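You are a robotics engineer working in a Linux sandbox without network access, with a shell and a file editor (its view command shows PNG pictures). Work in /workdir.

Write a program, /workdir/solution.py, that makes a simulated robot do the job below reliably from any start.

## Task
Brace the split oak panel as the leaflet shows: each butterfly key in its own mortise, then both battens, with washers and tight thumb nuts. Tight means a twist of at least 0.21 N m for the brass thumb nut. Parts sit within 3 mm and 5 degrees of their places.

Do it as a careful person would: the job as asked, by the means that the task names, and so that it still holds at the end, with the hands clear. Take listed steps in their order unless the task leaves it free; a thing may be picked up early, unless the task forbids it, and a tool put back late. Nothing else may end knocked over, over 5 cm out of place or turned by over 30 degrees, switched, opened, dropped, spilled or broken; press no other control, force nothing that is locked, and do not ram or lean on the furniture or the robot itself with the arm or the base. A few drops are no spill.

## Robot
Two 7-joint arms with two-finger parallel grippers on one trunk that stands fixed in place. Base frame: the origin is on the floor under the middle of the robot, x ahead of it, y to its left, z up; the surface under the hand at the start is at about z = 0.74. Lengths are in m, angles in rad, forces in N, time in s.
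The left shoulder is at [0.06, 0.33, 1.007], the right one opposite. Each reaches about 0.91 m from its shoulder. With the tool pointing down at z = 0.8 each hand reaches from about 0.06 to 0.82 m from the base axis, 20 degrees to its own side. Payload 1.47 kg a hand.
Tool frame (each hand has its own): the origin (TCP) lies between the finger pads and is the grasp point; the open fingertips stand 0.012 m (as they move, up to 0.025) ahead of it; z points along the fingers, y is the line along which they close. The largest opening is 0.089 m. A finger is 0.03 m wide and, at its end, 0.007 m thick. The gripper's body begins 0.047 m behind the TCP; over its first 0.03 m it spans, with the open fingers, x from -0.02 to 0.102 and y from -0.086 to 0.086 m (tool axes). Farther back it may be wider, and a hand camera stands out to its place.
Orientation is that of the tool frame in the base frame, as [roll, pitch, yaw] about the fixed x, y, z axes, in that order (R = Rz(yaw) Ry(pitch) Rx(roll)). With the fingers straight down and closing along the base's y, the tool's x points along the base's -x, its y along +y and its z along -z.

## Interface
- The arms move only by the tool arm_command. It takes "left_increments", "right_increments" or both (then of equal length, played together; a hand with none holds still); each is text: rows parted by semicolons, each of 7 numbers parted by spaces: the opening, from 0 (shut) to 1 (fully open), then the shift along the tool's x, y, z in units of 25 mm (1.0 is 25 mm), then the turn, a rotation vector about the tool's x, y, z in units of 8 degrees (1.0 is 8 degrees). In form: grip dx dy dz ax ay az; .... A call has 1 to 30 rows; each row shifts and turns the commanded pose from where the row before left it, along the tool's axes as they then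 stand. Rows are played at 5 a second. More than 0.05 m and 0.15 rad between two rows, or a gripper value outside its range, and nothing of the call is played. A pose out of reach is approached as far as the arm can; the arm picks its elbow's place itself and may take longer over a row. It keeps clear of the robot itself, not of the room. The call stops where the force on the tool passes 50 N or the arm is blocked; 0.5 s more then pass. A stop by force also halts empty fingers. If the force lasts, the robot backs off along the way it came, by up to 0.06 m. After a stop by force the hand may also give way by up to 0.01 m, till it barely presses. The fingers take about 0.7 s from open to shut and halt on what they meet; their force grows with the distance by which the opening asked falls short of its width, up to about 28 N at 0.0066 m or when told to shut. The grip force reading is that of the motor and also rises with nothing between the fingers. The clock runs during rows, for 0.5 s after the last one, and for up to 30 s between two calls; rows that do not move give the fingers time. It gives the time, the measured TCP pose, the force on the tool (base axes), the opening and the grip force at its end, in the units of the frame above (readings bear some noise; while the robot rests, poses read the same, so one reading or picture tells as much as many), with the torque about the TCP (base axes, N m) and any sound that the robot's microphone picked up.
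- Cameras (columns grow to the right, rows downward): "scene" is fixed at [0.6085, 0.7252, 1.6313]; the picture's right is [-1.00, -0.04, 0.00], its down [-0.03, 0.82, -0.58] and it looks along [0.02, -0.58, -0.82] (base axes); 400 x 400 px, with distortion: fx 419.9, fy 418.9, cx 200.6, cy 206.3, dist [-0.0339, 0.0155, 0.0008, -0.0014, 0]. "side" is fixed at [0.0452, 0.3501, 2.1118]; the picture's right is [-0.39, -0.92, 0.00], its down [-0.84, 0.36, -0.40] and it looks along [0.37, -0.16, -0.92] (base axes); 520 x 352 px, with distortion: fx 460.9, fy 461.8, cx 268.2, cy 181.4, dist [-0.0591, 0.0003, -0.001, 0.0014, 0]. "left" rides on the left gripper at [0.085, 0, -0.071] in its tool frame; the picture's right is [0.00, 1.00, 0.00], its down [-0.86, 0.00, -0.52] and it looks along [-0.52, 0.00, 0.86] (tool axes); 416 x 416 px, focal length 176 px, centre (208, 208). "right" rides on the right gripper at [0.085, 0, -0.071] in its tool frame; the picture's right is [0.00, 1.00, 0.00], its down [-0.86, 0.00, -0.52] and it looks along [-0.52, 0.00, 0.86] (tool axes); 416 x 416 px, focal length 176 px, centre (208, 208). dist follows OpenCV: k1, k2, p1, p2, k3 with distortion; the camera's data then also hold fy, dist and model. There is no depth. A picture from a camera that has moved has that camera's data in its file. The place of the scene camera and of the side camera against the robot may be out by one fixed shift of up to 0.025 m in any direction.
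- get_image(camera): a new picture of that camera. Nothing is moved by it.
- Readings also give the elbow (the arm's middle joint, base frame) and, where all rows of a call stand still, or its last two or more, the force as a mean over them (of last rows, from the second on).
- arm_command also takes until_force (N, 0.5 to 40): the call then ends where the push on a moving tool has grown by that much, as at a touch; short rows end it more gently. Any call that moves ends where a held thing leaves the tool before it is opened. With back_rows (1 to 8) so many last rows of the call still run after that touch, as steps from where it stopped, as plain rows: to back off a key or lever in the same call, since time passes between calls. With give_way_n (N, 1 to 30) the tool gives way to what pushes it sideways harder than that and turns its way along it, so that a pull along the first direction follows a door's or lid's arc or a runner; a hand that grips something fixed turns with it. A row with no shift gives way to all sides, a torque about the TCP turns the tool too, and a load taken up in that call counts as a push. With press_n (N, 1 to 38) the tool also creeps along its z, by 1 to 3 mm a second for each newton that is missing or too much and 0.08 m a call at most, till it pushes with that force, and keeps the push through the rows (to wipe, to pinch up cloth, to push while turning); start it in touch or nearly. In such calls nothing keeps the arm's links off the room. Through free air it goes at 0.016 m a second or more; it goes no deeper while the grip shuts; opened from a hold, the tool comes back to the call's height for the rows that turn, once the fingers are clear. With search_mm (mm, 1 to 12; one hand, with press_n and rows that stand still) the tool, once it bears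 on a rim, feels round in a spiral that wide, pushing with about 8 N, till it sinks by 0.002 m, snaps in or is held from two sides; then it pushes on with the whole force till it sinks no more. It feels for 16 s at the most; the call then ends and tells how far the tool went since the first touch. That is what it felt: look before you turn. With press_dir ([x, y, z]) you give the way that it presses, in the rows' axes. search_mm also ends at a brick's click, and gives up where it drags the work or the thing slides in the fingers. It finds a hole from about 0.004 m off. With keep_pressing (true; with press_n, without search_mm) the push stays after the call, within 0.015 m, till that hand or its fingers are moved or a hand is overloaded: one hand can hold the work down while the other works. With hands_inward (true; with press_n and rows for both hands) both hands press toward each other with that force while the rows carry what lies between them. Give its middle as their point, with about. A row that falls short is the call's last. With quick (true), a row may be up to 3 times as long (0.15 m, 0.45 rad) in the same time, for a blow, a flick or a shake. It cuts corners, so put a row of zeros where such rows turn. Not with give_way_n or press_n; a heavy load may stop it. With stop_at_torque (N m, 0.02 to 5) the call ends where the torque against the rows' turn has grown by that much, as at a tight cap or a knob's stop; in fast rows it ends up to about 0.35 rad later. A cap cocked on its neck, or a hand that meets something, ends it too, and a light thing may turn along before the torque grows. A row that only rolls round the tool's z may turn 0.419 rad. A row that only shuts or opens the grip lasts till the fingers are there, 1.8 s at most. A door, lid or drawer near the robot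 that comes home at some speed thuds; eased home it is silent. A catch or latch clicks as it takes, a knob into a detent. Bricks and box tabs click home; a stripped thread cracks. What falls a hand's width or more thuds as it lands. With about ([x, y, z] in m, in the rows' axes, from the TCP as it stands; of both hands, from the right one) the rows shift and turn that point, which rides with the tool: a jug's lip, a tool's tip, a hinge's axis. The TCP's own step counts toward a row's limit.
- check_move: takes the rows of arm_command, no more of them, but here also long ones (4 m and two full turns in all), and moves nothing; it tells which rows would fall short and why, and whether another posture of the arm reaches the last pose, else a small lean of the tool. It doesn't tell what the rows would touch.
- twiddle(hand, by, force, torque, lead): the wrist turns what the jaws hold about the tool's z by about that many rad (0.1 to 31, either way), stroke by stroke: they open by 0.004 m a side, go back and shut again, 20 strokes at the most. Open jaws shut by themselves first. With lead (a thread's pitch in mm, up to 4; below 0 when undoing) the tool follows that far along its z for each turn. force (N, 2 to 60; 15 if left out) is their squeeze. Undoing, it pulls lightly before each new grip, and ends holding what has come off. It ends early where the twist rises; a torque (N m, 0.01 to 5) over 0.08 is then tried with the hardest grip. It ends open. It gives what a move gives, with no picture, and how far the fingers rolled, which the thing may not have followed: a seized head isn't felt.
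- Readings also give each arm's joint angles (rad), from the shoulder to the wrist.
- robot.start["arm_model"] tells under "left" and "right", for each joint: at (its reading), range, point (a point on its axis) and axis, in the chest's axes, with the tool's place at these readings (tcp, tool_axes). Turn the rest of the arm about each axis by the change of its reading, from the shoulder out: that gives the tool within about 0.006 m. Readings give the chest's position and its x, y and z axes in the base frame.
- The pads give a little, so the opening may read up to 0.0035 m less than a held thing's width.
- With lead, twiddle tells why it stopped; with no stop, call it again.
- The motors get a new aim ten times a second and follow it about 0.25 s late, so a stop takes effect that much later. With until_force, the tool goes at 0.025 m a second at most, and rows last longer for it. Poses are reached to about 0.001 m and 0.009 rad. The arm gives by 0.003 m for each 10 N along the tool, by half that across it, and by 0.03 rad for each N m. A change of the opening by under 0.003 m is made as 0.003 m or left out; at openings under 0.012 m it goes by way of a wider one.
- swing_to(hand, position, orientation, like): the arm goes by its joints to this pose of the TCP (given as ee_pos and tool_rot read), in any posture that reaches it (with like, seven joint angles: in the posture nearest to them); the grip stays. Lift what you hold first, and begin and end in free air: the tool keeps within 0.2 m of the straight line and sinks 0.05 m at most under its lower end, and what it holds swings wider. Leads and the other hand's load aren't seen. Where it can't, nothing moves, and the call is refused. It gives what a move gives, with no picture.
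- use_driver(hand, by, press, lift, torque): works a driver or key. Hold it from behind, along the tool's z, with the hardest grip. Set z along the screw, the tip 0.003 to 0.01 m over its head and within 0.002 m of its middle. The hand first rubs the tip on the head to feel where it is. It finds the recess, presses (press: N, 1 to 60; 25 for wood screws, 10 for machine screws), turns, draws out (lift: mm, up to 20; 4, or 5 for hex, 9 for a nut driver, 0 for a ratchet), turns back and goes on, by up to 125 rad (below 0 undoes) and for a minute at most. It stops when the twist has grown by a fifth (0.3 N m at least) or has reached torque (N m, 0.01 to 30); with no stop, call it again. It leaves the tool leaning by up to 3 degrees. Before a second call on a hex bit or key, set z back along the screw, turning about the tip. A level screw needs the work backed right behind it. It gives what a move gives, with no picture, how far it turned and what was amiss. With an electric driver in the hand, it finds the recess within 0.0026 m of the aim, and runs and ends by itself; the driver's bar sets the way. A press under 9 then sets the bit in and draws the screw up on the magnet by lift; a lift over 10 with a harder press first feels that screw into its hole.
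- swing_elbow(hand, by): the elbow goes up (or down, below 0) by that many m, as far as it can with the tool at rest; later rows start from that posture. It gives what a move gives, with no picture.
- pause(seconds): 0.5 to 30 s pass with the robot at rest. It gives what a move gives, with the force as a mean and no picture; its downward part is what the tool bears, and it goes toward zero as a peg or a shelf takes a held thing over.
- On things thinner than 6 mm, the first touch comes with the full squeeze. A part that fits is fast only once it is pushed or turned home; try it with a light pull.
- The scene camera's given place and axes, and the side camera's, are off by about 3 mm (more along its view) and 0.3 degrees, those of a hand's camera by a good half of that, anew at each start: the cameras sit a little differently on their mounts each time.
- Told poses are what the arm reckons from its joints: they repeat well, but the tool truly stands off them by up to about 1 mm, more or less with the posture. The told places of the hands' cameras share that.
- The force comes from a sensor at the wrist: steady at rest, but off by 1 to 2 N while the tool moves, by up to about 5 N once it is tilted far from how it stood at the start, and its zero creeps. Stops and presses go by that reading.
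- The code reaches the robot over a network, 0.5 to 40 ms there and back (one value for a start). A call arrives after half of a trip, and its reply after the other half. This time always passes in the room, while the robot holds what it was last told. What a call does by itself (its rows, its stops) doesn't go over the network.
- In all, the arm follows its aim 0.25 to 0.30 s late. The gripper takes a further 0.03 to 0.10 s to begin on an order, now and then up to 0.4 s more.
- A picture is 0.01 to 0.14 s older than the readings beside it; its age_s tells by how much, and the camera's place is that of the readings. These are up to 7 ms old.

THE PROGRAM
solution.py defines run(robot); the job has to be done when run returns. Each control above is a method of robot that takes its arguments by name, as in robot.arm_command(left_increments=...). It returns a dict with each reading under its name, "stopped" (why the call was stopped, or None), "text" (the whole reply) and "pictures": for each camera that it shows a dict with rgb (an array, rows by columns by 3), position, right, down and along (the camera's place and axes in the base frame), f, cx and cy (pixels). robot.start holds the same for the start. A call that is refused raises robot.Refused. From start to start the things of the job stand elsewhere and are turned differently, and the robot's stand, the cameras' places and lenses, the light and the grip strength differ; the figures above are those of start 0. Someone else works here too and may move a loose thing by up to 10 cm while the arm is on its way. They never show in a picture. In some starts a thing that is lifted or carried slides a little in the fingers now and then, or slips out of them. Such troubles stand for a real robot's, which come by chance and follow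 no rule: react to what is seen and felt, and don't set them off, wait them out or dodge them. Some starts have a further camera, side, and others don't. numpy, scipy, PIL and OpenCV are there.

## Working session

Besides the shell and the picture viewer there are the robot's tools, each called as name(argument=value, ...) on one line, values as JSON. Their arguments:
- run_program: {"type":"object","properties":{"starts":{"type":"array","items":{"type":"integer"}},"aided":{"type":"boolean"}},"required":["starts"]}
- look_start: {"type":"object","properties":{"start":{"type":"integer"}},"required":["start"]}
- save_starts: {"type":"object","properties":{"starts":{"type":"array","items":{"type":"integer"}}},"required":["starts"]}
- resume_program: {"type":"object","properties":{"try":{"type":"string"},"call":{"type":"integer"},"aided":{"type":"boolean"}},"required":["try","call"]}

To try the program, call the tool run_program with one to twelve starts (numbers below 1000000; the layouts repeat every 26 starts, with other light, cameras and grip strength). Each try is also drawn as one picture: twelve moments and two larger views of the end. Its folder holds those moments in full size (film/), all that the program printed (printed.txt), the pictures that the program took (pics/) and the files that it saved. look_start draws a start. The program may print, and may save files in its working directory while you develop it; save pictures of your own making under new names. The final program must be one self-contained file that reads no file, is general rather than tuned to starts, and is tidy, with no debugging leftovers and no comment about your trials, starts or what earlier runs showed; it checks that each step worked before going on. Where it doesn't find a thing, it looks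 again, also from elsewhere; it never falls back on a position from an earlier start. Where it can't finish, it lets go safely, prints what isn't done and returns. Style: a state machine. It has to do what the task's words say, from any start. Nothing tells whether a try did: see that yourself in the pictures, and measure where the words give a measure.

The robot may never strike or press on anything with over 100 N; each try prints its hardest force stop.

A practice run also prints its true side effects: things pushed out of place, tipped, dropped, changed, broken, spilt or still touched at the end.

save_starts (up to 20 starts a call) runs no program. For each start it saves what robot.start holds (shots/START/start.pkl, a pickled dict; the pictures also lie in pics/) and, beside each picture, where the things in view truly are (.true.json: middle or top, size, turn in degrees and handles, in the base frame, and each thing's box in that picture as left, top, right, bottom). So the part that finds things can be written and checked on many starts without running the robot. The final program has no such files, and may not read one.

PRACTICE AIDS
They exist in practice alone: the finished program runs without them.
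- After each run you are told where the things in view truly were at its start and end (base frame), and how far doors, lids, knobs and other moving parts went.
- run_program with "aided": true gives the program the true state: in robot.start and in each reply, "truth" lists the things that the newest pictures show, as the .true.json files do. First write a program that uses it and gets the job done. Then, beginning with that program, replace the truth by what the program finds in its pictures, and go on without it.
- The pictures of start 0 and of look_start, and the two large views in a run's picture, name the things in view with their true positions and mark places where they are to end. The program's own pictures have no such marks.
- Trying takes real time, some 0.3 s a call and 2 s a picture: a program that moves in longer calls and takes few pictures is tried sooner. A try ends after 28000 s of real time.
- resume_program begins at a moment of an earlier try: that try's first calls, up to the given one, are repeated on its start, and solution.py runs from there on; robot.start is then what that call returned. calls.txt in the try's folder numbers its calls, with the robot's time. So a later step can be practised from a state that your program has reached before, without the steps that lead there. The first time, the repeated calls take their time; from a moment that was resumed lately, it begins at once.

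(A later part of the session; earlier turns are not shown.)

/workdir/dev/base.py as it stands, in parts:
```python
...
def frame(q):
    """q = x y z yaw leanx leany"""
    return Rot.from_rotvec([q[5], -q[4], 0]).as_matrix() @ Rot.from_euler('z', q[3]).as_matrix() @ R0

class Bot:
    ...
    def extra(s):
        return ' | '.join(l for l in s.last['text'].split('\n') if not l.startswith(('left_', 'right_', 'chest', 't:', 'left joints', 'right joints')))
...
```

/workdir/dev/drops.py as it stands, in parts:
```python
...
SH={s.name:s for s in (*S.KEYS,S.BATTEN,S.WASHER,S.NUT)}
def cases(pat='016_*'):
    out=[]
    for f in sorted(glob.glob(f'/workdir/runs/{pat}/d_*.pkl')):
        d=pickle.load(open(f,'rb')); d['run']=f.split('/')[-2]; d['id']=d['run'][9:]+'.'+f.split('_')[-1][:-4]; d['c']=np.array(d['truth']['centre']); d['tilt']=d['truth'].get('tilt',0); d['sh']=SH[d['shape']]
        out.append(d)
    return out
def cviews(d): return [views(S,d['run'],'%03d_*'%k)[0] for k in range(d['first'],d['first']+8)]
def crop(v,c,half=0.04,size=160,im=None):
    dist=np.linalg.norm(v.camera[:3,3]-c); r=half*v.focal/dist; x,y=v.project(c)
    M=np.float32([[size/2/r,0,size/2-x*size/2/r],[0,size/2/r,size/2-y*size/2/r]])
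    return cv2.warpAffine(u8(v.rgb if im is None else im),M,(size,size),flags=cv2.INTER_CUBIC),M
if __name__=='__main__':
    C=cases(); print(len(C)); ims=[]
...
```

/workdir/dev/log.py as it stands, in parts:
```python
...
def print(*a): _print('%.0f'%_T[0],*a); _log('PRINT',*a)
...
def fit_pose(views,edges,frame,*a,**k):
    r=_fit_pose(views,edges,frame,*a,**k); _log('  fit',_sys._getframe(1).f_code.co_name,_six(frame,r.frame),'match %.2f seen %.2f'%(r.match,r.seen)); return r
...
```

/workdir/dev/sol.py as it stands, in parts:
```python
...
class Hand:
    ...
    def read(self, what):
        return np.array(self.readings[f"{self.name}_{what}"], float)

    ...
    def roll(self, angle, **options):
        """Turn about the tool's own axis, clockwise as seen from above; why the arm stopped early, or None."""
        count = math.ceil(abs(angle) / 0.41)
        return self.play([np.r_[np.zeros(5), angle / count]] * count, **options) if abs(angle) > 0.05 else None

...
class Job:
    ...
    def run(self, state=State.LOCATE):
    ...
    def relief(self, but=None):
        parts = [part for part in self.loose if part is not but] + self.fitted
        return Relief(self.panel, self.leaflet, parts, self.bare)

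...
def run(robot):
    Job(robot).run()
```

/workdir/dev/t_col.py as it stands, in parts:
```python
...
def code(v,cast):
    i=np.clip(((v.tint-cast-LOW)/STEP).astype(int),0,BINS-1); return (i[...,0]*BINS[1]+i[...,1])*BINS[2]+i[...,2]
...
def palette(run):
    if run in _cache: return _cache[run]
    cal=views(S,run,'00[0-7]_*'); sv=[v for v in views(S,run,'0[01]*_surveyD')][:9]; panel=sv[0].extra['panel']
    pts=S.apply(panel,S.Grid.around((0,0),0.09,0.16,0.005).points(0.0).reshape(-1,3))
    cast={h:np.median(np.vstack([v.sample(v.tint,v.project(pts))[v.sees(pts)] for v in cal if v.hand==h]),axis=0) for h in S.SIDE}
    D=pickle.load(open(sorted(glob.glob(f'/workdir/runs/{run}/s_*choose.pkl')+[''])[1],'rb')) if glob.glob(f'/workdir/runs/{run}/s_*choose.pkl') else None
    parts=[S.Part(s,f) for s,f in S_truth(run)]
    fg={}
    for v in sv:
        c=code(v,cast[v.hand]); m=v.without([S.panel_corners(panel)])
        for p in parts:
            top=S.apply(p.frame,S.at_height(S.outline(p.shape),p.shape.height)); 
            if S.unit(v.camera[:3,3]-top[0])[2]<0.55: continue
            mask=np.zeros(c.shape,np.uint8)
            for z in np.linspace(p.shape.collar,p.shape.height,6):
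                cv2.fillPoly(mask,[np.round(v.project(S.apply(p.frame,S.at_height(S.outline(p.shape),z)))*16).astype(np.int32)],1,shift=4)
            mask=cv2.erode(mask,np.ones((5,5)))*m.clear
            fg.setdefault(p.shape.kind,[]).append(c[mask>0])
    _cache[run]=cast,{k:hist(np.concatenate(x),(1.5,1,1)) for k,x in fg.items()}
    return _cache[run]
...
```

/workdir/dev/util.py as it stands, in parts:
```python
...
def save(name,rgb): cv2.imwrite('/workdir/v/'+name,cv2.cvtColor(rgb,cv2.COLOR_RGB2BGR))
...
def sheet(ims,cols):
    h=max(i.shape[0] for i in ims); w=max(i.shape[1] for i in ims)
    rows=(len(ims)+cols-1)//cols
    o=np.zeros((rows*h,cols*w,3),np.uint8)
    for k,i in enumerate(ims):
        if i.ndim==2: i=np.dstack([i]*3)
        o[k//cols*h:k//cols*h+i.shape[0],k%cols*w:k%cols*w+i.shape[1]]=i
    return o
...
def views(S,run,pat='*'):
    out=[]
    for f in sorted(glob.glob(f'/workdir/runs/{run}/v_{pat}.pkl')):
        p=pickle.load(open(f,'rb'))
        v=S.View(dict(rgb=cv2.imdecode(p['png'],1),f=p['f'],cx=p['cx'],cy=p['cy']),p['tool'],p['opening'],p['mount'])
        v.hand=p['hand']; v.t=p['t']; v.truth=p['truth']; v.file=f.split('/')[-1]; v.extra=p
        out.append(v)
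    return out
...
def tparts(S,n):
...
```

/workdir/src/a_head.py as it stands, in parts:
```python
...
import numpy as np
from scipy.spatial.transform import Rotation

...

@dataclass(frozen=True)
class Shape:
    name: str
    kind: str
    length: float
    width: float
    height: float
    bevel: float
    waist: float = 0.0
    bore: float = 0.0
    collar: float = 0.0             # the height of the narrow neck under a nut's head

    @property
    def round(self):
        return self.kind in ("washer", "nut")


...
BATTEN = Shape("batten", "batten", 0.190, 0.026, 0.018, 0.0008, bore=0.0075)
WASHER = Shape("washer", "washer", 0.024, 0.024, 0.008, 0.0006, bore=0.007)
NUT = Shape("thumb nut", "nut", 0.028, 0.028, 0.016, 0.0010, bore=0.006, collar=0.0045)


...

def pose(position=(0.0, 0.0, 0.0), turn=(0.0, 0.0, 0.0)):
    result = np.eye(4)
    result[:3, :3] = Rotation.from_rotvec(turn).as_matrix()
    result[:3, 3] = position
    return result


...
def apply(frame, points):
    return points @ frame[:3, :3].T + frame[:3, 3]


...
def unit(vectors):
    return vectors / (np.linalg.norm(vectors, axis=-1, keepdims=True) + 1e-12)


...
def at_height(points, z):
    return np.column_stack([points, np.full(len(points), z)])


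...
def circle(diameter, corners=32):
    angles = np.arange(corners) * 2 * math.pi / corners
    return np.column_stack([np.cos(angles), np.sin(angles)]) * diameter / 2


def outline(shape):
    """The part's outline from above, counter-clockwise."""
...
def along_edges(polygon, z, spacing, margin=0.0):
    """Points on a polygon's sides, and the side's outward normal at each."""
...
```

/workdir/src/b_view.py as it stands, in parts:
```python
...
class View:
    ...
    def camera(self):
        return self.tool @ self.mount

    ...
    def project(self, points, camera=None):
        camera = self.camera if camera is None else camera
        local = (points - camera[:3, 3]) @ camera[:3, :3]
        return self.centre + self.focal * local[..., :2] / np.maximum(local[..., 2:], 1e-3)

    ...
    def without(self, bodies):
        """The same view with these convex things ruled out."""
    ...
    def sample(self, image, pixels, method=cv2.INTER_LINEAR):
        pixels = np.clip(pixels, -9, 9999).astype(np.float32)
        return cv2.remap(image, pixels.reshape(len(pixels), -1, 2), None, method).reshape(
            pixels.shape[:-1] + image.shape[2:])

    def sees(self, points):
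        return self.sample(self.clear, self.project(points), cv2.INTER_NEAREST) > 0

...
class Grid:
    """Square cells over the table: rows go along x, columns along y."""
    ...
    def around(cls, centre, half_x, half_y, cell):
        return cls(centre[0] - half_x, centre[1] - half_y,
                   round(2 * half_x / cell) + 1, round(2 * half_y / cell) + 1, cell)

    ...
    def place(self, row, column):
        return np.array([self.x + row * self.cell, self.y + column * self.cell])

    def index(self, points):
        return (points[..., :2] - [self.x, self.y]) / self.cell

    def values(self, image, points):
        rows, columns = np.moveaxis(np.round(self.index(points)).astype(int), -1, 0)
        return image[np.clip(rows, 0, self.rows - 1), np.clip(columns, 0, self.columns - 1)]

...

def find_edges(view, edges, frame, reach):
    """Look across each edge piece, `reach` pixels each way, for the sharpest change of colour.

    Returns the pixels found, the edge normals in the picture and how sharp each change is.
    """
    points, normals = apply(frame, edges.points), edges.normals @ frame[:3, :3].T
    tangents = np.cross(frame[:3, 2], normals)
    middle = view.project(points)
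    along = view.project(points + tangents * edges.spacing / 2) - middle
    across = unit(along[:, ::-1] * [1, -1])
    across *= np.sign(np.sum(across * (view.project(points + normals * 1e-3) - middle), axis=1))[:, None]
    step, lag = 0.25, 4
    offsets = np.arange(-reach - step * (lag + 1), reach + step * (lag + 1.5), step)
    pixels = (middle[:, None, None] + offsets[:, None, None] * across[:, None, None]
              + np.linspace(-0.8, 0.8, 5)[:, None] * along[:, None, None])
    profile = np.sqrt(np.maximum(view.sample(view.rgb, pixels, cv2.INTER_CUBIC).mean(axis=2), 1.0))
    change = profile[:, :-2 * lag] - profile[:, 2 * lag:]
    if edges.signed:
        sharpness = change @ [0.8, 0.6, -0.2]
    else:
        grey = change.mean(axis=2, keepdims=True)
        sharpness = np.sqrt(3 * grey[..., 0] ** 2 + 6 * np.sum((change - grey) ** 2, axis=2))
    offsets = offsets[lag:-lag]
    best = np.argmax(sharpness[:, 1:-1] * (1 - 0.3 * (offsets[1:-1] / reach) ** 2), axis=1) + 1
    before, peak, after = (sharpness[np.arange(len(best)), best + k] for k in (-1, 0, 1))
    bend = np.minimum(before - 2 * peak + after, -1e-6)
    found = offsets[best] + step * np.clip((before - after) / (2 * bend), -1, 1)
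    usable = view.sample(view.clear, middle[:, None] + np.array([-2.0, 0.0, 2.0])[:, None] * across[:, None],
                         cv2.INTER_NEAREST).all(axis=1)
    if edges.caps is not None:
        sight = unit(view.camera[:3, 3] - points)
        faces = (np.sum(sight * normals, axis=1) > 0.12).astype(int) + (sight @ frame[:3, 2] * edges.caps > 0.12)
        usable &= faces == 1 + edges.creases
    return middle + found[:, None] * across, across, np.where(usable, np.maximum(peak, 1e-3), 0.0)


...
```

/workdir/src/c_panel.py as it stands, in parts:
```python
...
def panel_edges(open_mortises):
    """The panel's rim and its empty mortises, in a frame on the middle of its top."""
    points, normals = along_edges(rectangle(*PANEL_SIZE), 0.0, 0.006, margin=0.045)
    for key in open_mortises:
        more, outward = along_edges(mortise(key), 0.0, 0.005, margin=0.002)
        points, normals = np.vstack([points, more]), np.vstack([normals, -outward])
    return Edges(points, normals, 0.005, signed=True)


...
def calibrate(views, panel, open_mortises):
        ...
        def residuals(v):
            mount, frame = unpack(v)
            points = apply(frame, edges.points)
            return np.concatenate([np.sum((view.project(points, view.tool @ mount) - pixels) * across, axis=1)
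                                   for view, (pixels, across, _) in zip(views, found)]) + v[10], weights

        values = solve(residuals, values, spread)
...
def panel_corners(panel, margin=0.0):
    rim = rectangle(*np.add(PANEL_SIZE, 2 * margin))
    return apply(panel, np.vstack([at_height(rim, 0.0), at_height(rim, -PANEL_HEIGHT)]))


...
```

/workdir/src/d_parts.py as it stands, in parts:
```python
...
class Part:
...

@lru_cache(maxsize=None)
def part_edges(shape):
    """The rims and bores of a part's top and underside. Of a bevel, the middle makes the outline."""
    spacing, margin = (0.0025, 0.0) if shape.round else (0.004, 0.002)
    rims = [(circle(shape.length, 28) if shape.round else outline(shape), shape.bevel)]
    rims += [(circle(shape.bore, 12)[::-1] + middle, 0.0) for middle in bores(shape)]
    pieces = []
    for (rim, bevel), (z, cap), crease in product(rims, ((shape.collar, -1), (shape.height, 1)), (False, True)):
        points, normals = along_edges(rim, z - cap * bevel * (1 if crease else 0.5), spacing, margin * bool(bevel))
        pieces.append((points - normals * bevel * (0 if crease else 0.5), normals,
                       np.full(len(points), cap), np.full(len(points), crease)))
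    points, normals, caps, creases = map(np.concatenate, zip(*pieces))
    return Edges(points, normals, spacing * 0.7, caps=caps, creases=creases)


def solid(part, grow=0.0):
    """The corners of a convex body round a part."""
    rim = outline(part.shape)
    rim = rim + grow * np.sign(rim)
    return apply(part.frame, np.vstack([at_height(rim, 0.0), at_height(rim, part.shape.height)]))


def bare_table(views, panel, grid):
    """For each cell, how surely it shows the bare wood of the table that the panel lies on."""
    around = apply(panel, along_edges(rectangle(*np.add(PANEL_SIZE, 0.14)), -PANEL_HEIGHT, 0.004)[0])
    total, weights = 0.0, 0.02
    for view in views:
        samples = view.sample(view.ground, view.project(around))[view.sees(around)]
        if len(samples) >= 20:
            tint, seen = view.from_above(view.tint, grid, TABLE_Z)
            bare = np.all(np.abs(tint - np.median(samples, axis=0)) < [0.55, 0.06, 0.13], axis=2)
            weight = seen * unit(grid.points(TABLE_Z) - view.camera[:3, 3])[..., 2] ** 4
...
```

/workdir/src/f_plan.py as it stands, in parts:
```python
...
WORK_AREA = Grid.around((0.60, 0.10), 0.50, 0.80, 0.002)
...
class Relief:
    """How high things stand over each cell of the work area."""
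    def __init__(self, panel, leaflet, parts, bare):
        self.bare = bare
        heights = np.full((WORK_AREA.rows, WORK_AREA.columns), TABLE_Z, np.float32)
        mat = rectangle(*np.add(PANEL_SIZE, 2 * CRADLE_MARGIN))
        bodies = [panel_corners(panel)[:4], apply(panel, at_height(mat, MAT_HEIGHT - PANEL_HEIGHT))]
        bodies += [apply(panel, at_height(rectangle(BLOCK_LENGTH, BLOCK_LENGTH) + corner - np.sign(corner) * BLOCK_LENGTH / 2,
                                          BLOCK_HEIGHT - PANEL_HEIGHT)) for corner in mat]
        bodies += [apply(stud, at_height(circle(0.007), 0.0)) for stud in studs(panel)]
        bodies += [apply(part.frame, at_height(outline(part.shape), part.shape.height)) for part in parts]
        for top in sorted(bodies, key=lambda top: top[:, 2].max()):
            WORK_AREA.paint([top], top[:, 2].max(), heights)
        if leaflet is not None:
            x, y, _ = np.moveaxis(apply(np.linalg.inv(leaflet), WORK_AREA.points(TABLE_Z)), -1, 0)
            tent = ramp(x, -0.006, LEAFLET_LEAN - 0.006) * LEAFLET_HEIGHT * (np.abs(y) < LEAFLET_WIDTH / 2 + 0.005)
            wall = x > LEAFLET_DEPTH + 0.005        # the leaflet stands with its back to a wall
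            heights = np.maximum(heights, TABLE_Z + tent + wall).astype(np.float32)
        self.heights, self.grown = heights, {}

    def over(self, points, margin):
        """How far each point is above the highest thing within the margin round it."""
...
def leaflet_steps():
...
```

```bash
cd /workdir && python3 - <<'E'
p='src/b_view.py'; s=open(p).read()
a=s.index('@dataclass\nclass Edges'); b=s.index('def find_edges')
s=s[:a]+'''@dataclass
class Edges:
    """Short pieces of a thing's edges in its own frame, each with the normals of the two faces that meet in it."""
    points: np.ndarray
    normals: np.ndarray
    others: np.ndarray
    spacing: float
    creases: np.ndarray = None      # of a solid: whether a piece shows between two faces in view, or as an outline
                                    # without these, every piece shows, and its normal points from light to dark


'''+s[b:]
s=s.replace('''    points, normals = apply(frame, edges.points), edges.normals @ frame[:3, :3].T
    tangents = np.cross(frame[:3, 2], normals)
''','''    points = apply(frame, edges.points)
    normals, others = edges.normals @ frame[:3, :3].T, edges.others @ frame[:3, :3].T
    tangents = unit(np.cross(others, normals))
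''')
s=s.replace("    if edges.signed:\n","    if edges.creases is None:\n")
s=s.replace('''    if edges.caps is not None:
        sight = unit(view.camera[:3, 3] - points)
        faces = (np.sum(sight * normals, axis=1) > 0.12).astype(int) + (sight @ frame[:3, 2] * edges.caps > 0.12)
        usable &= faces == 1 + edges.creases
''','''    if edges.creases is not None:
        sight = unit(view.camera[:3, 3] - points)
        usable &= sum(np.sum(sight * faces, axis=1) > 0.12 for faces in (normals, others)) == 1 + edges.creases
        usable &= np.abs(np.sum(sight * tangents, axis=1)) < 0.9
''')
open(p,'w').write(s)
p='src/c_panel.py'; s=open(p).read()
s=s.replace("return Edges(points, normals, 0.005, signed=True)","return Edges(points, normals, np.tile(UP, (len(points), 1)), 0.005)")
open(p,'w').write(s)
p='src/a_head.py'; s=open(p).read()
s=s.replace('''def pose(position''','''UP = np.array([0.0, 0.0, 1.0])


def pose(position''',1)
s=s.replace("NUT = Shape(\"thumb nut\", \"nut\", 0.028, 0.028, 0.016, 0.0010, bore=0.006, collar=0.0045)","NUT = Shape(\"thumb nut\", \"nut\", 0.028, 0.028, 0.016, 0.0010, bore=0.006, collar=0.0045)\nCOLLAR_WIDTH = 0.0185")
open(p,'w').write(s)
p='src/d_parts.py'; s=open(p).read()
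a=s.index('@lru_cache(maxsize=None)\ndef part_edges'); b=s.index('def solid')
s=s[:a]+'''@lru_cache(maxsize=None)
def part_edges(shape, spacing=0.003):
    """A part's rims, bores and upright corners. Of a bevel, the middle makes the outline."""
    def ring(diameter):
        return circle(diameter, round(math.pi * diameter / spacing) + 2)

    def add(points, normals, others, crease):
        pieces.append((points, *np.broadcast_arrays(normals, others, points)[:2], np.full(len(points), crease)))

    pieces = []
    body = ring(shape.length) if shape.round else outline(shape)
    rims = [(body, shape.collar, -1, shape.bevel), (body, shape.height, 1, shape.bevel)]
    rims += [(ring(shape.bore)[::-1] + middle, z, cap, 0.0)
             for middle in bores(shape) for z, cap in ((0.0, -1), (shape.height, 1))]
    for (rim, z, cap, bevel), crease in product(rims, (False, True)):
        margin = 0.002 if bevel and not shape.round else 0.0
        points, normals = along_edges(rim, z - cap * bevel * (1 if crease else 0.5), spacing, margin)
        add(points - normals * bevel * (0 if crease else 0.5), normals, cap * UP, crease)
    if shape.collar:        # its rim shows only from underneath
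        points, normals = along_edges(ring(COLLAR_WIDTH), 0.0005, spacing)
        add(points, unit(normals - 0.3 * UP), -UP, True)
    sides = along_edges(body, 0.0, 1.0)[1]
    levels = np.arange(shape.collar + 0.004, shape.height - 0.003, spacing)
    for corner, before, after in zip(body, np.roll(sides, 1, axis=0), sides):
        if np.cross(before, after)[2] > 0:
            add(np.array([[*corner, z] for z in levels]), before, after, False)
    points, normals, others, creases = map(np.concatenate, zip(*pieces))
    return Edges(points, normals, others, spacing * 0.7, creases)


'''+s[b:]
open(p,'w').write(s)
p='src/f_plan.py'; s=open(p).read()
s=s.replace('''        if leaflet is not None:
            x, y, _''','''        if leaflet is not None:
            x, y, _''')
open(p,'w').write(s)
E
cat > src/f_search.py <<'E'
# --------------------------------------------------------------------------- parts that lie anyhow

class Palette:
    """The colours that the parts have in this light, learned from pictures of them."""
    BINS = np.array([24, 48, 48])
    LOWEST, STEP = np.float32([-2.6, -0.6, -1.1]), np.float32([0.15, 0.025, 0.04])

    def __init__(self):
        self.counts = {}

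    def codes(self, view):
        cells = np.clip(((view.tint - view.cast - self.LOWEST) / self.STEP).astype(int), 0, self.BINS - 1)
        return np.ravel_multi_index(tuple(np.moveaxis(cells, -1, 0)), self.BINS)

    def count(self, codes):
        return np.bincount(codes, minlength=self.BINS.prod()).reshape(self.BINS).astype(np.float32)

    def learn(self, view, parts):
        codes = self.codes(view)
        for part in parts:
            if unit(view.camera[:3, 3] - part.frame[:3, 3])[2] > 0.55:
                inside = np.zeros_like(view.clear)
                for z in np.linspace(part.shape.collar, part.shape.height, 6):
                    rim = view.project(apply(part.frame, at_height(outline(part.shape), z)))
                    cv2.fillPoly(inside, [np.round(rim * 16).astype(np.int32)], 1, shift=4)
                inside = cv2.erode(inside, np.ones((5, 5))) & view.clear
                self.counts[part.shape.kind] = self.counts.get(part.shape.kind, 0.0) + self.count(codes[inside > 0])

    def chances(self, views, kind):
        """For each pixel of these views, how likely it is to show a part of this kind."""
        codes = [self.codes(view) for view in views]
        own = gaussian_filter(self.counts[kind], (1.5, 1.0, 1.0))
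        every = gaussian_filter(sum(self.count(code[view.clear > 0]) for code, view in zip(codes, views)), (1.0, 0.6, 0.6))
        own, every = own / (own.sum() + 1), every / every.sum()
        return [(own / (own + every + 1e-5)).ravel()[code] for code in codes]


def stances(shape):
    """The turns that bring a part from upright to each way in which it can stand."""
    quarter = math.pi / 2
    return [pose(turn=turn) for turn in ((0, 0, 0), (2 * quarter, 0, 0), (quarter, 0, 0), (0, quarter, 0))]


class Silhouettes:
    """Rates poses of a part by how well its outline parts its own colour from the rest in some views."""

    def __init__(self, views, shape, palette):
        self.views, self.shape = views, shape
        self.chances = palette.chances(views, shape.kind)
        edges = part_edges(shape, 0.018 if shape is BATTEN else 0.007)
        outer = ~edges.creases & (np.sum(edges.points[:, :2] * edges.normals[:, :2], axis=1) > 0)
        outer &= np.array([all(np.linalg.norm(point[:2] - middle) > shape.bore for middle in bores(shape)) for point in edges.points])
        self.points, self.faces = edges.points[outer], (edges.normals[outer], edges.others[outer])

    def rate(self, frames, blur):
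        """From 0 to 1 for each frame; the blur, in metres, sets how near a miss still counts."""
        total, weights = 0.0, 0.05 * len(self.points)
        outward = unit(sum(self.faces))
        tangents = unit(np.cross(*self.faces)).T
        probes = np.vstack([self.points - outward * min(1.5 * blur, 0.004), self.points + outward * 2 * blur])
        probes = np.float32(np.column_stack([probes, np.ones(len(probes))]).T)
        for view, chance in zip(self.views, self.chances):
            local = np.float32((np.linalg.inv(view.camera) @ frames)[:, :3])
            eye = -np.einsum("nij,ni->nj", local[:, :, :3], local[:, :, 3])
            front, other = (eye @ faces.T > np.sum(faces * self.points, axis=1) for faces in self.faces)
            weight = (front != other) * np.sqrt(np.maximum(1 - (unit(eye) @ tangents) ** 2, 0))
            x, y, depth = np.moveaxis(local @ probes, 1, 0)
            scale = np.float32(view.focal) / np.maximum(depth, 0.01)
            size = blur * view.focal / np.median(np.linalg.norm(eye, axis=1))
            layers = np.dstack([cv2.GaussianBlur(chance, (0, 0), size * 0.6), view.clear.astype(np.float32)])
            inner, outer = np.split(cv2.remap(layers, np.float32(view.centre[0] + x * scale), np.float32(view.centre[1] + y * scale), cv2.INTER_LINEAR), 2, axis=1)
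            weight = weight * inner[..., 1] * outer[..., 1]
            total = total + np.sum(weight * inner[..., 0] * (1 - 0.8 * outer[..., 0]), axis=1)
            weights = weights + weight.sum(axis=1)
        return total / weights

    def spots(self, relief, grid):
        """The places on a grid where the views agree on the part's colour: the likeliest first."""
        points = grid.points(0.0)
        floor = WORK_AREA.values(relief.heights, points)
        best = 0.0
        for share in (0.4, 0.9):
            points[..., 2] = floor + share * self.shape.height
            pixels = [view.project(points) for view in self.views]
            weights = [view.sample(view.clear, where, cv2.INTER_NEAREST) * unit(view.camera[:3, 3] - points)[..., 2] ** 2
                       for view, where in zip(self.views, pixels)]
            votes = sum(weight * view.sample(chance, where) for view, chance, where, weight in zip(self.views, self.chances, pixels, weights))
            best = np.maximum(best, votes / (sum(weights) + 0.1))
        heat = cv2.GaussianBlur(np.float32(best ** 2), (0, 0), self.shape.length / 4 / grid.cell)
        rows, columns = np.nonzero((heat == cv2.dilate(heat, np.ones((9, 9)))) & (heat > 0.02))
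        order = np.argsort(-heat[rows, columns])
        return [grid.place(row, column) for row, column in zip(rows[order], columns[order])]

    def search(self, spot, relief, count=6000):
        """Try many ways for the part to lie round a spot and improve on the best; the winner, with its rating."""
        shape, random = self.shape, np.random.default_rng(1)
        middle = np.array([0.0, 0.0, shape.height / 2])
        lean = random.normal(size=(count, 3)) * random.choice([0.0, 0.5], (count, 1)) * [1, min(1.0, 0.06 / shape.length), 0]
        frames = np.tile(np.eye(4), (count, 1, 1))
        frames[:, :3, :3] = ((Rotation.from_rotvec(random.uniform(0, 2 * math.pi, (count, 1)) * UP) * Rotation.from_rotvec(lean)).as_matrix()
                             @ np.array(stances(shape))[random.choice(4, count, p=(0.35, 0.35, 0.27, 0.03)), :3, :3])
        frames[:, :2, 3] = spot + random.normal(size=(count, 2)) * (0.003 + shape.length / 12) - frames[:, :2, :3] @ middle
        points = self.points @ np.swapaxes(frames[:, :3, :3], 1, 2) + frames[:, None, :3, 3]
        frames[:, 2, 3] = np.max(WORK_AREA.values(relief.floor, points) - points[..., 2], axis=1)
        scores = self.rate(frames, 0.004)
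        radii = np.array([math.hypot(shape.width, shape.height), shape.length, shape.length]) / 2
        for keep, step in ((200, 0.004), (100, 0.003), (60, 0.003), (40, 0.002), (24, 0.002), (12, 0.0014), (8, 0.001), (6, 0.0007), (4, 0.0005)):
            frames = frames[np.argsort(-scores)[:keep]]
            for _ in range(2):
                brood = 1600 // keep
                noise = random.normal(size=(keep, brood, 6)) * step * (random.random((keep, brood, 6)) < 0.5)
                noise[:, 0] = 0.0
                moves = np.tile(np.eye(4), (keep, brood, 1, 1))
                moves[..., :3, :3] = Rotation.from_rotvec((noise[..., 3:] / radii).reshape(-1, 3)).as_matrix().reshape(keep, brood, 3, 3)
                moves[..., :3, 3] = noise[..., :3] + middle - moves[..., :3, :3] @ middle
                children = frames[:, None] @ moves
                rated = self.rate(children.reshape(-1, 4, 4), max(step, 0.0012)).reshape(keep, brood)
                frames, scores = children[np.arange(keep), rated.argmax(axis=1)], rated.max(axis=1)
        return Part(shape, frames[scores.argmax()], scores.max())
E
sed -i 's/^from scipy.spatial.transform import Rotation/from scipy.ndimage import gaussian_filter\nfrom scipy.spatial.transform import Rotation/' src/a_head.py
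python3 - <<'E'
p='/workdir/src/f_plan.py'; s=open(p).read()
s=s.replace('''        self.heights, self.grown = heights, {}
''','''        self.heights, self.grown = heights, {}
        self.floor = cv2.erode(heights, np.ones((3, 3)))
''')
open(p,'w').write(s)
E
dev/build.sh dev/log.py
cat > dev/t_hunt.py <<'E'
from drops import *
import time
_c={}
def setup(run):
    if run not in _c:
        cal=views(S,run,'00[0-7]_*'); sv=views(S,run,'0[01]*_surveyD')[:9]; panel=sv[0].extra['panel']
        pts=S.apply(panel,S.Grid.around((0,0),0.09,0.16,0.005).points(0.0).reshape(-1,3))
        cast={h:np.median(np.vstack([v.sample(v.tint,v.project(pts))[v.sees(pts)] for v in cal if v.hand==h]),axis=0) for h in S.SIDE}
        P=S.Palette(); parts=[S.Part(s,f) for s,f in tparts(S,int(run.split('start')[1]))]
        for v in sv: v.cast=cast[v.hand]; P.learn(v.without([S.panel_corners(panel)]),parts)
        _c[run]=cast,P
    return _c[run]
def scene(d):
    cast,P=setup(d['run']); vs=cviews(d)
    for v in vs: v.cast=cast[v.hand]
    places=[p for st in S.leaflet_steps() for p in st]
    known=[S.Part(SH[n],f) for n,f in d['others']]+[S.Part(p.shape,d['panel']@p.seat) for p,dn in zip(places,d['done']) if dn]
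    R=S.Relief(d['panel'],vs[0].extra['leaflet'],known,None)
    hide=[S.solid(p,0.001) for p in known if p.shape.kind==d['sh'].kind]
    return [v.without(hide) for v in vs],P,R
def errs(d,p):
    c=S.apply(p.frame,np.array([0,0,p.shape.height/2])); t=np.degrees(np.arccos(p.frame[2,2])); T=d['tilt']
    if p.shape is not S.NUT: t,T=min(t,180-t),min(T,180-T)
    return (c-d['c'])*1000,t-T
def draw(v,p,im,M):
    e=S.part_edges(p.shape); q=v.project(S.apply(p.frame,e.points[~e.creases]))@M[:,:2].T+M[:,2]
    for x,y in q: cv2.circle(im,(int(x*4),int(y*4)),1,(0,255,255),-1,shift=2)
if __name__=='__main__':
    ims=[]
    for d in cases():
        if len(sys.argv)>1 and d['id'] not in sys.argv[1:]: continue
        vs,P,R=scene(d); t0=time.time()
        Z=S.Silhouettes(vs[1:6],d['sh'],P); half=0.025+d['sh'].length/4
        sp=Z.spots(R,S.Grid.around(d['aim'],half,half,0.002))
        p=max((Z.search(s,R) for s in sp[:2]),key=lambda p:p.score)
        e,dt=errs(d,p); t1=time.time()-t0
        f=S.fit_pose(vs[1:6],S.part_edges(p.shape),p.frame,(0.002,)*3+(0.1,)*3,(3,2)); e2,dt2=errs(d,S.Part(p.shape,f.frame))
        bad=np.linalg.norm(e)>3 or abs(dt)>8
        print('%-5s %-7s %3d  sc %.2f'%(d['id'],d['shape'][:7],d['tilt'],p.score),e,'%.0f'%dt,'| m %.2f'%f.match,e2,'%.0f'%dt2,'%.1fs'%t1,'BAD' if bad else '')
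        if bad or len(sys.argv)>1:
            for v in (vs[2],vs[4],vs[5]):
                im,M=crop(v,d['c'],0.11 if d['sh'] is S.BATTEN else 0.05,200); draw(v,p,im,M); ims.append(im)
            cv2.putText(ims[-3],d['id'],(2,12),0,0.45,(255,255,255))
    if ims: save('a.png',sheet(ims,6))
E
cd dev && python3 t_hunt.py
```

```text
10.0  medium    0  sc 0.72 [-0.2 -0.9  0.7] 1 | m 0.82 [-0.1 -0.3  0.1] 1 0.4s 
10.1  extra l  30  sc 0.73 [-0.4  0.7 -1.3] -5 | m 0.85 [-0.3  0.2  0.9] -1 0.5s 
10.2  large k   0  sc 0.64 [ 0.2 -0.6  1.2] 1 | m 0.85 [ 0.3 -0.4  0.4] 3 0.5s 
10.3  small k  90  sc 0.67 [1.9 0.6 3.1] -19 | m 0.68 [0.8 0.8 2.1] -11 0.8s BAD
10.4  batten    0  sc 0.62 [ 0.1 -0.5  1.2] 0 | m 0.80 [-0.7 -0.7  1.1] 0 0.4s 
10.5  batten  148  sc 0.61 [-2.8 -0.5  0.6] 6 | m 0.56 [-2.5 -0.7  1. ] 8 0.4s 
11.0  batten  180  sc 0.55 [-4.5 -0.2  5.4] 89 | m 0.58 [-3.7 -0.3  5.7] 89 0.5s BAD
11.1  large k 180  sc 0.62 [-0.5 -0.6 -0.2] 2 | m 0.69 [-0.4  0.2 -0.5] 1 0.5s 
11.2  medium    0  sc 0.62 [-0.5  0.1 -0.8] 3 | m 0.77 [-0.1  0.3 -0.4] 0 0.4s 
11.3  small k 103  sc 0.71 [-0.1 -0.4 -0.9] -13 | m 0.76 [-0.3 -0.1 -0.7] -1 0.4s BAD
11.4  extra l  90  sc 0.79 [-1.   0.1  1.1] -1 | m 0.75 [-0.7  0.4  0.7] -2 0.6s 
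12.0  batten    0  sc 0.74 [ 0.5 -0.8  4.3] 10 | m 0.82 [ 0.4 -1.3  1.3] 3 0.4s BAD
12.1  large k   0  sc 0.58 [ 0.5  1.  -0.1] 3 | m 0.76 [ 0.5  0.7 -0.3] 2 0.5s 
12.2  medium    0  sc 0.62 [0.3 0.6 0.9] 4 | m 0.75 [ 0.2  0.4 -0.7] 1 0.4s 
12.3  small k 180  sc 0.81 [-0.4  0.7  1.2] 1 | m 0.89 [-0.6  0.4 -0.3] 1 0.4s 
12.4  batten  180  sc 0.63 [ 0.6 -1.1  3.7] 50 | m 0.48 [ 0.5 -1.1  2.9] 53 0.4s BAD
13.0  washer    0  sc 0.84 [-1.1 -0.7  1.6] 20 | m 0.85 [-0.5 -0.9  0. ] 1 0.4s BAD
15.0  small k   0  sc 0.60 [-0.4  0.7 -0.5] 9 | m 0.77 [-0.1  0.  -0.5] 1 0.4s BAD
15.1  extra l  40  sc 0.76 [-0.3 -0.5  0.1] 2 | m 0.79 [-0.6 -0.4  0.5] 1 0.6s 
15.2  batten    0  sc 0.59 [-1.1 -1.8  4.3] 46 | m 0.53 [-1.3 -2.1  4.6] 49 0.5s BAD
15.3  large k   0  sc 0.61 [ 0.  -0.7  0. ] 2 | m 0.78 [-0.2 -0.3 -0.3] 2 0.5s 
15.4  medium  150  sc 0.67 [ 1.   0.6 -2.1] -5 | m 0.83 [ 0.  -0.4 -0.8] -1 0.5s 
15.5  batten    0  sc 0.75 [ 0.2 -0.7  4.1] 36 | m 0.46 [-0.  -1.3  4.6] 23 0.5s BAD
3.0   medium   90  sc 0.68 [-0.4 -0.1  1.1] -0 | m 0.71 [-0.6 -0.6 -0.2] -3 0.5s 
3.1   large k  25  sc 0.63 [-0.5  0.2 -1.9] -8 | m 0.80 [-0.  -0.1 -0.4] -2 0.5s 
3.2   extra l  11  sc 0.70 [ 0.8 -1.4  2.5] -2 | m 0.79 [ 0.6 -0.6  2.3] -0 0.6s BAD
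3.3   batten    0  sc 0.60 [ 5.6 -1.9  5.5] 55 | m 0.54 [ 5.7 -1.5  3.9] 58 0.5s BAD
3.4   small k   0  sc 0.75 [ 0.3 -0.4  0.8] 7 | m 0.78 [-0.5 -0.9  2.2] 1 0.4s 
3.5   batten   90  sc 0.52 [ 20.8 -10.9   1. ] -7 | m 0.53 [ 20.4 -11.7  -0. ] -1 0.9s BAD
4.0   washer    0  sc 0.58 [-0.6  0.9  2.1] 12 | m 0.87 [0.2 0.9 1.2] 1 0.8s BAD
4.1   thumb n   0  sc 0.77 [-0.4 -1.1  4.4] 175 | m 0.56 [-0.2 -0.8  4.8] 177 0.4s BAD
4.2   thumb n   0  sc 0.69 [-1.1  0.2  3.4] 24 | m 0.61 [-0.6 -0.3  1.9] 8 0.4s BAD
4.3   thumb n   0  sc 0.59 [ 0.3 -0.5  1. ] 12 | m 0.71 [-0.1  0.3  0.9] 3 0.4s BAD
4.4   washer    0  sc 0.87 [-0.5  0.2  1.7] 21 | m 0.79 [-0.2  0.1 -0.3] 3 0.8s BAD
4.5   washer    0  sc 0.82 [-1.1  0.3  2.3] 28 | m 0.55 [-0.9  0.   2.1] 21 0.4s BAD
5.0   thumb n 180  sc 0.81 [1.  0.7 1.6] -27 | m 0.49 [ 0.9  0.9 -0. ] -28 0.4s BAD
5.1   washer    0  sc 0.81 [ 0.6 -0.1  3.4] 34 | m 0.55 [1.  0.3 4. ] 31 0.4s BAD
5.2   washer    0  sc 0.82 [-1.   0.3  1.9] 16 | m 0.80 [-0.9  0.1  0.4] 2 0.4s BAD
5.3   thumb n  55  sc 0.79 [1.1 3.  0.3] 75 | m 0.46 [ 1.   2.9 -1. ] 74 0.4s BAD
5.4   thumb n   0  sc 0.78 [-0.8  0.8  2.8] 18 | m 0.70 [-0.9  0.2  1.5] 8 0.5s BAD
5.5   washer    0  sc 0.68 [-0.3  0.1  2.6] 19 | m 0.84 [-0.1 -0.1  1.1] 2 0.4s BAD
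5.6   washer    0  sc 0.88 [-0.1  0.4  1.9] 21 | m 0.77 [0.2 0.4 0.3] 1 0.4s BAD
5.7   thumb n  32  sc 0.83 [ 1.1 -0.1 -0. ] 3 | m 0.74 [ 0.8 -0.6  0.2] 3 0.8s 
6.0   batten   90  sc 0.59 [-0.2 -3.6  2.1] -20 | m 0.56 [ 0.  -2.7  1.6] -13 0.5s BAD
6.1   batten    0  sc 0.58 [-3.8  1.3  6. ] 47 | m 0.57 [-1.9  1.6  5.3] 50 0.5s BAD
6.2   small k  90  sc 0.66 [ 0.6 -0.6  1.5] -3 | m 0.80 [ 0.6 -0.3  0.6] -2 0.9s 
6.3   medium   46  sc 0.70 [ 0.2 -1.   0.3] 2 | m 0.84 [ 0.7 -1.3  0.9] -0 1.0s 
6.4   extra l   0  sc 0.72 [-0.8 -0.2  0.2] 3 | m 0.71 [-0.5  0.2 -0.1] 2 0.7s 
7.0   washer    0  sc 0.81 [-0.6  0.5  0.8] 17 | m 0.65 [ 0.  -0.  -0.3] 4 0.8s BAD
8.0   medium   90  sc 0.73 [ 1.2  0.2 -0.9] -1 | m 0.80 [0.5 0.5 0.1] -1 0.5s 
8.1   batten    0  sc 0.65 [-0.4 -0.3  1.9] 4 | m 0.76 [-0.4  0.1  1.2] 0 0.5s 
8.2   large k 158  sc 0.71 [ 1.1  0.5 -1.4] -3 | m 0.76 [ 0.5  0.3 -0.2] -1 1.0s 
8.3   batten    0  sc 0.67 [-0.  -1.2  3.8] 51 | m 0.50 [-0.3 -1.8  4.2] 48 0.5s BAD
8.4   small k 180  sc 0.80 [ 1.5 -1.   0.7] 10 | m 0.76 [ 1.7 -1.4 -0.8] 2 0.4s BAD
8.5   extra l  28  sc 0.76 [ 0.5 -0.7 -0.9] -0 | m 0.80 [ 0.2  0.4 -0.6] -0 0.6s 
```

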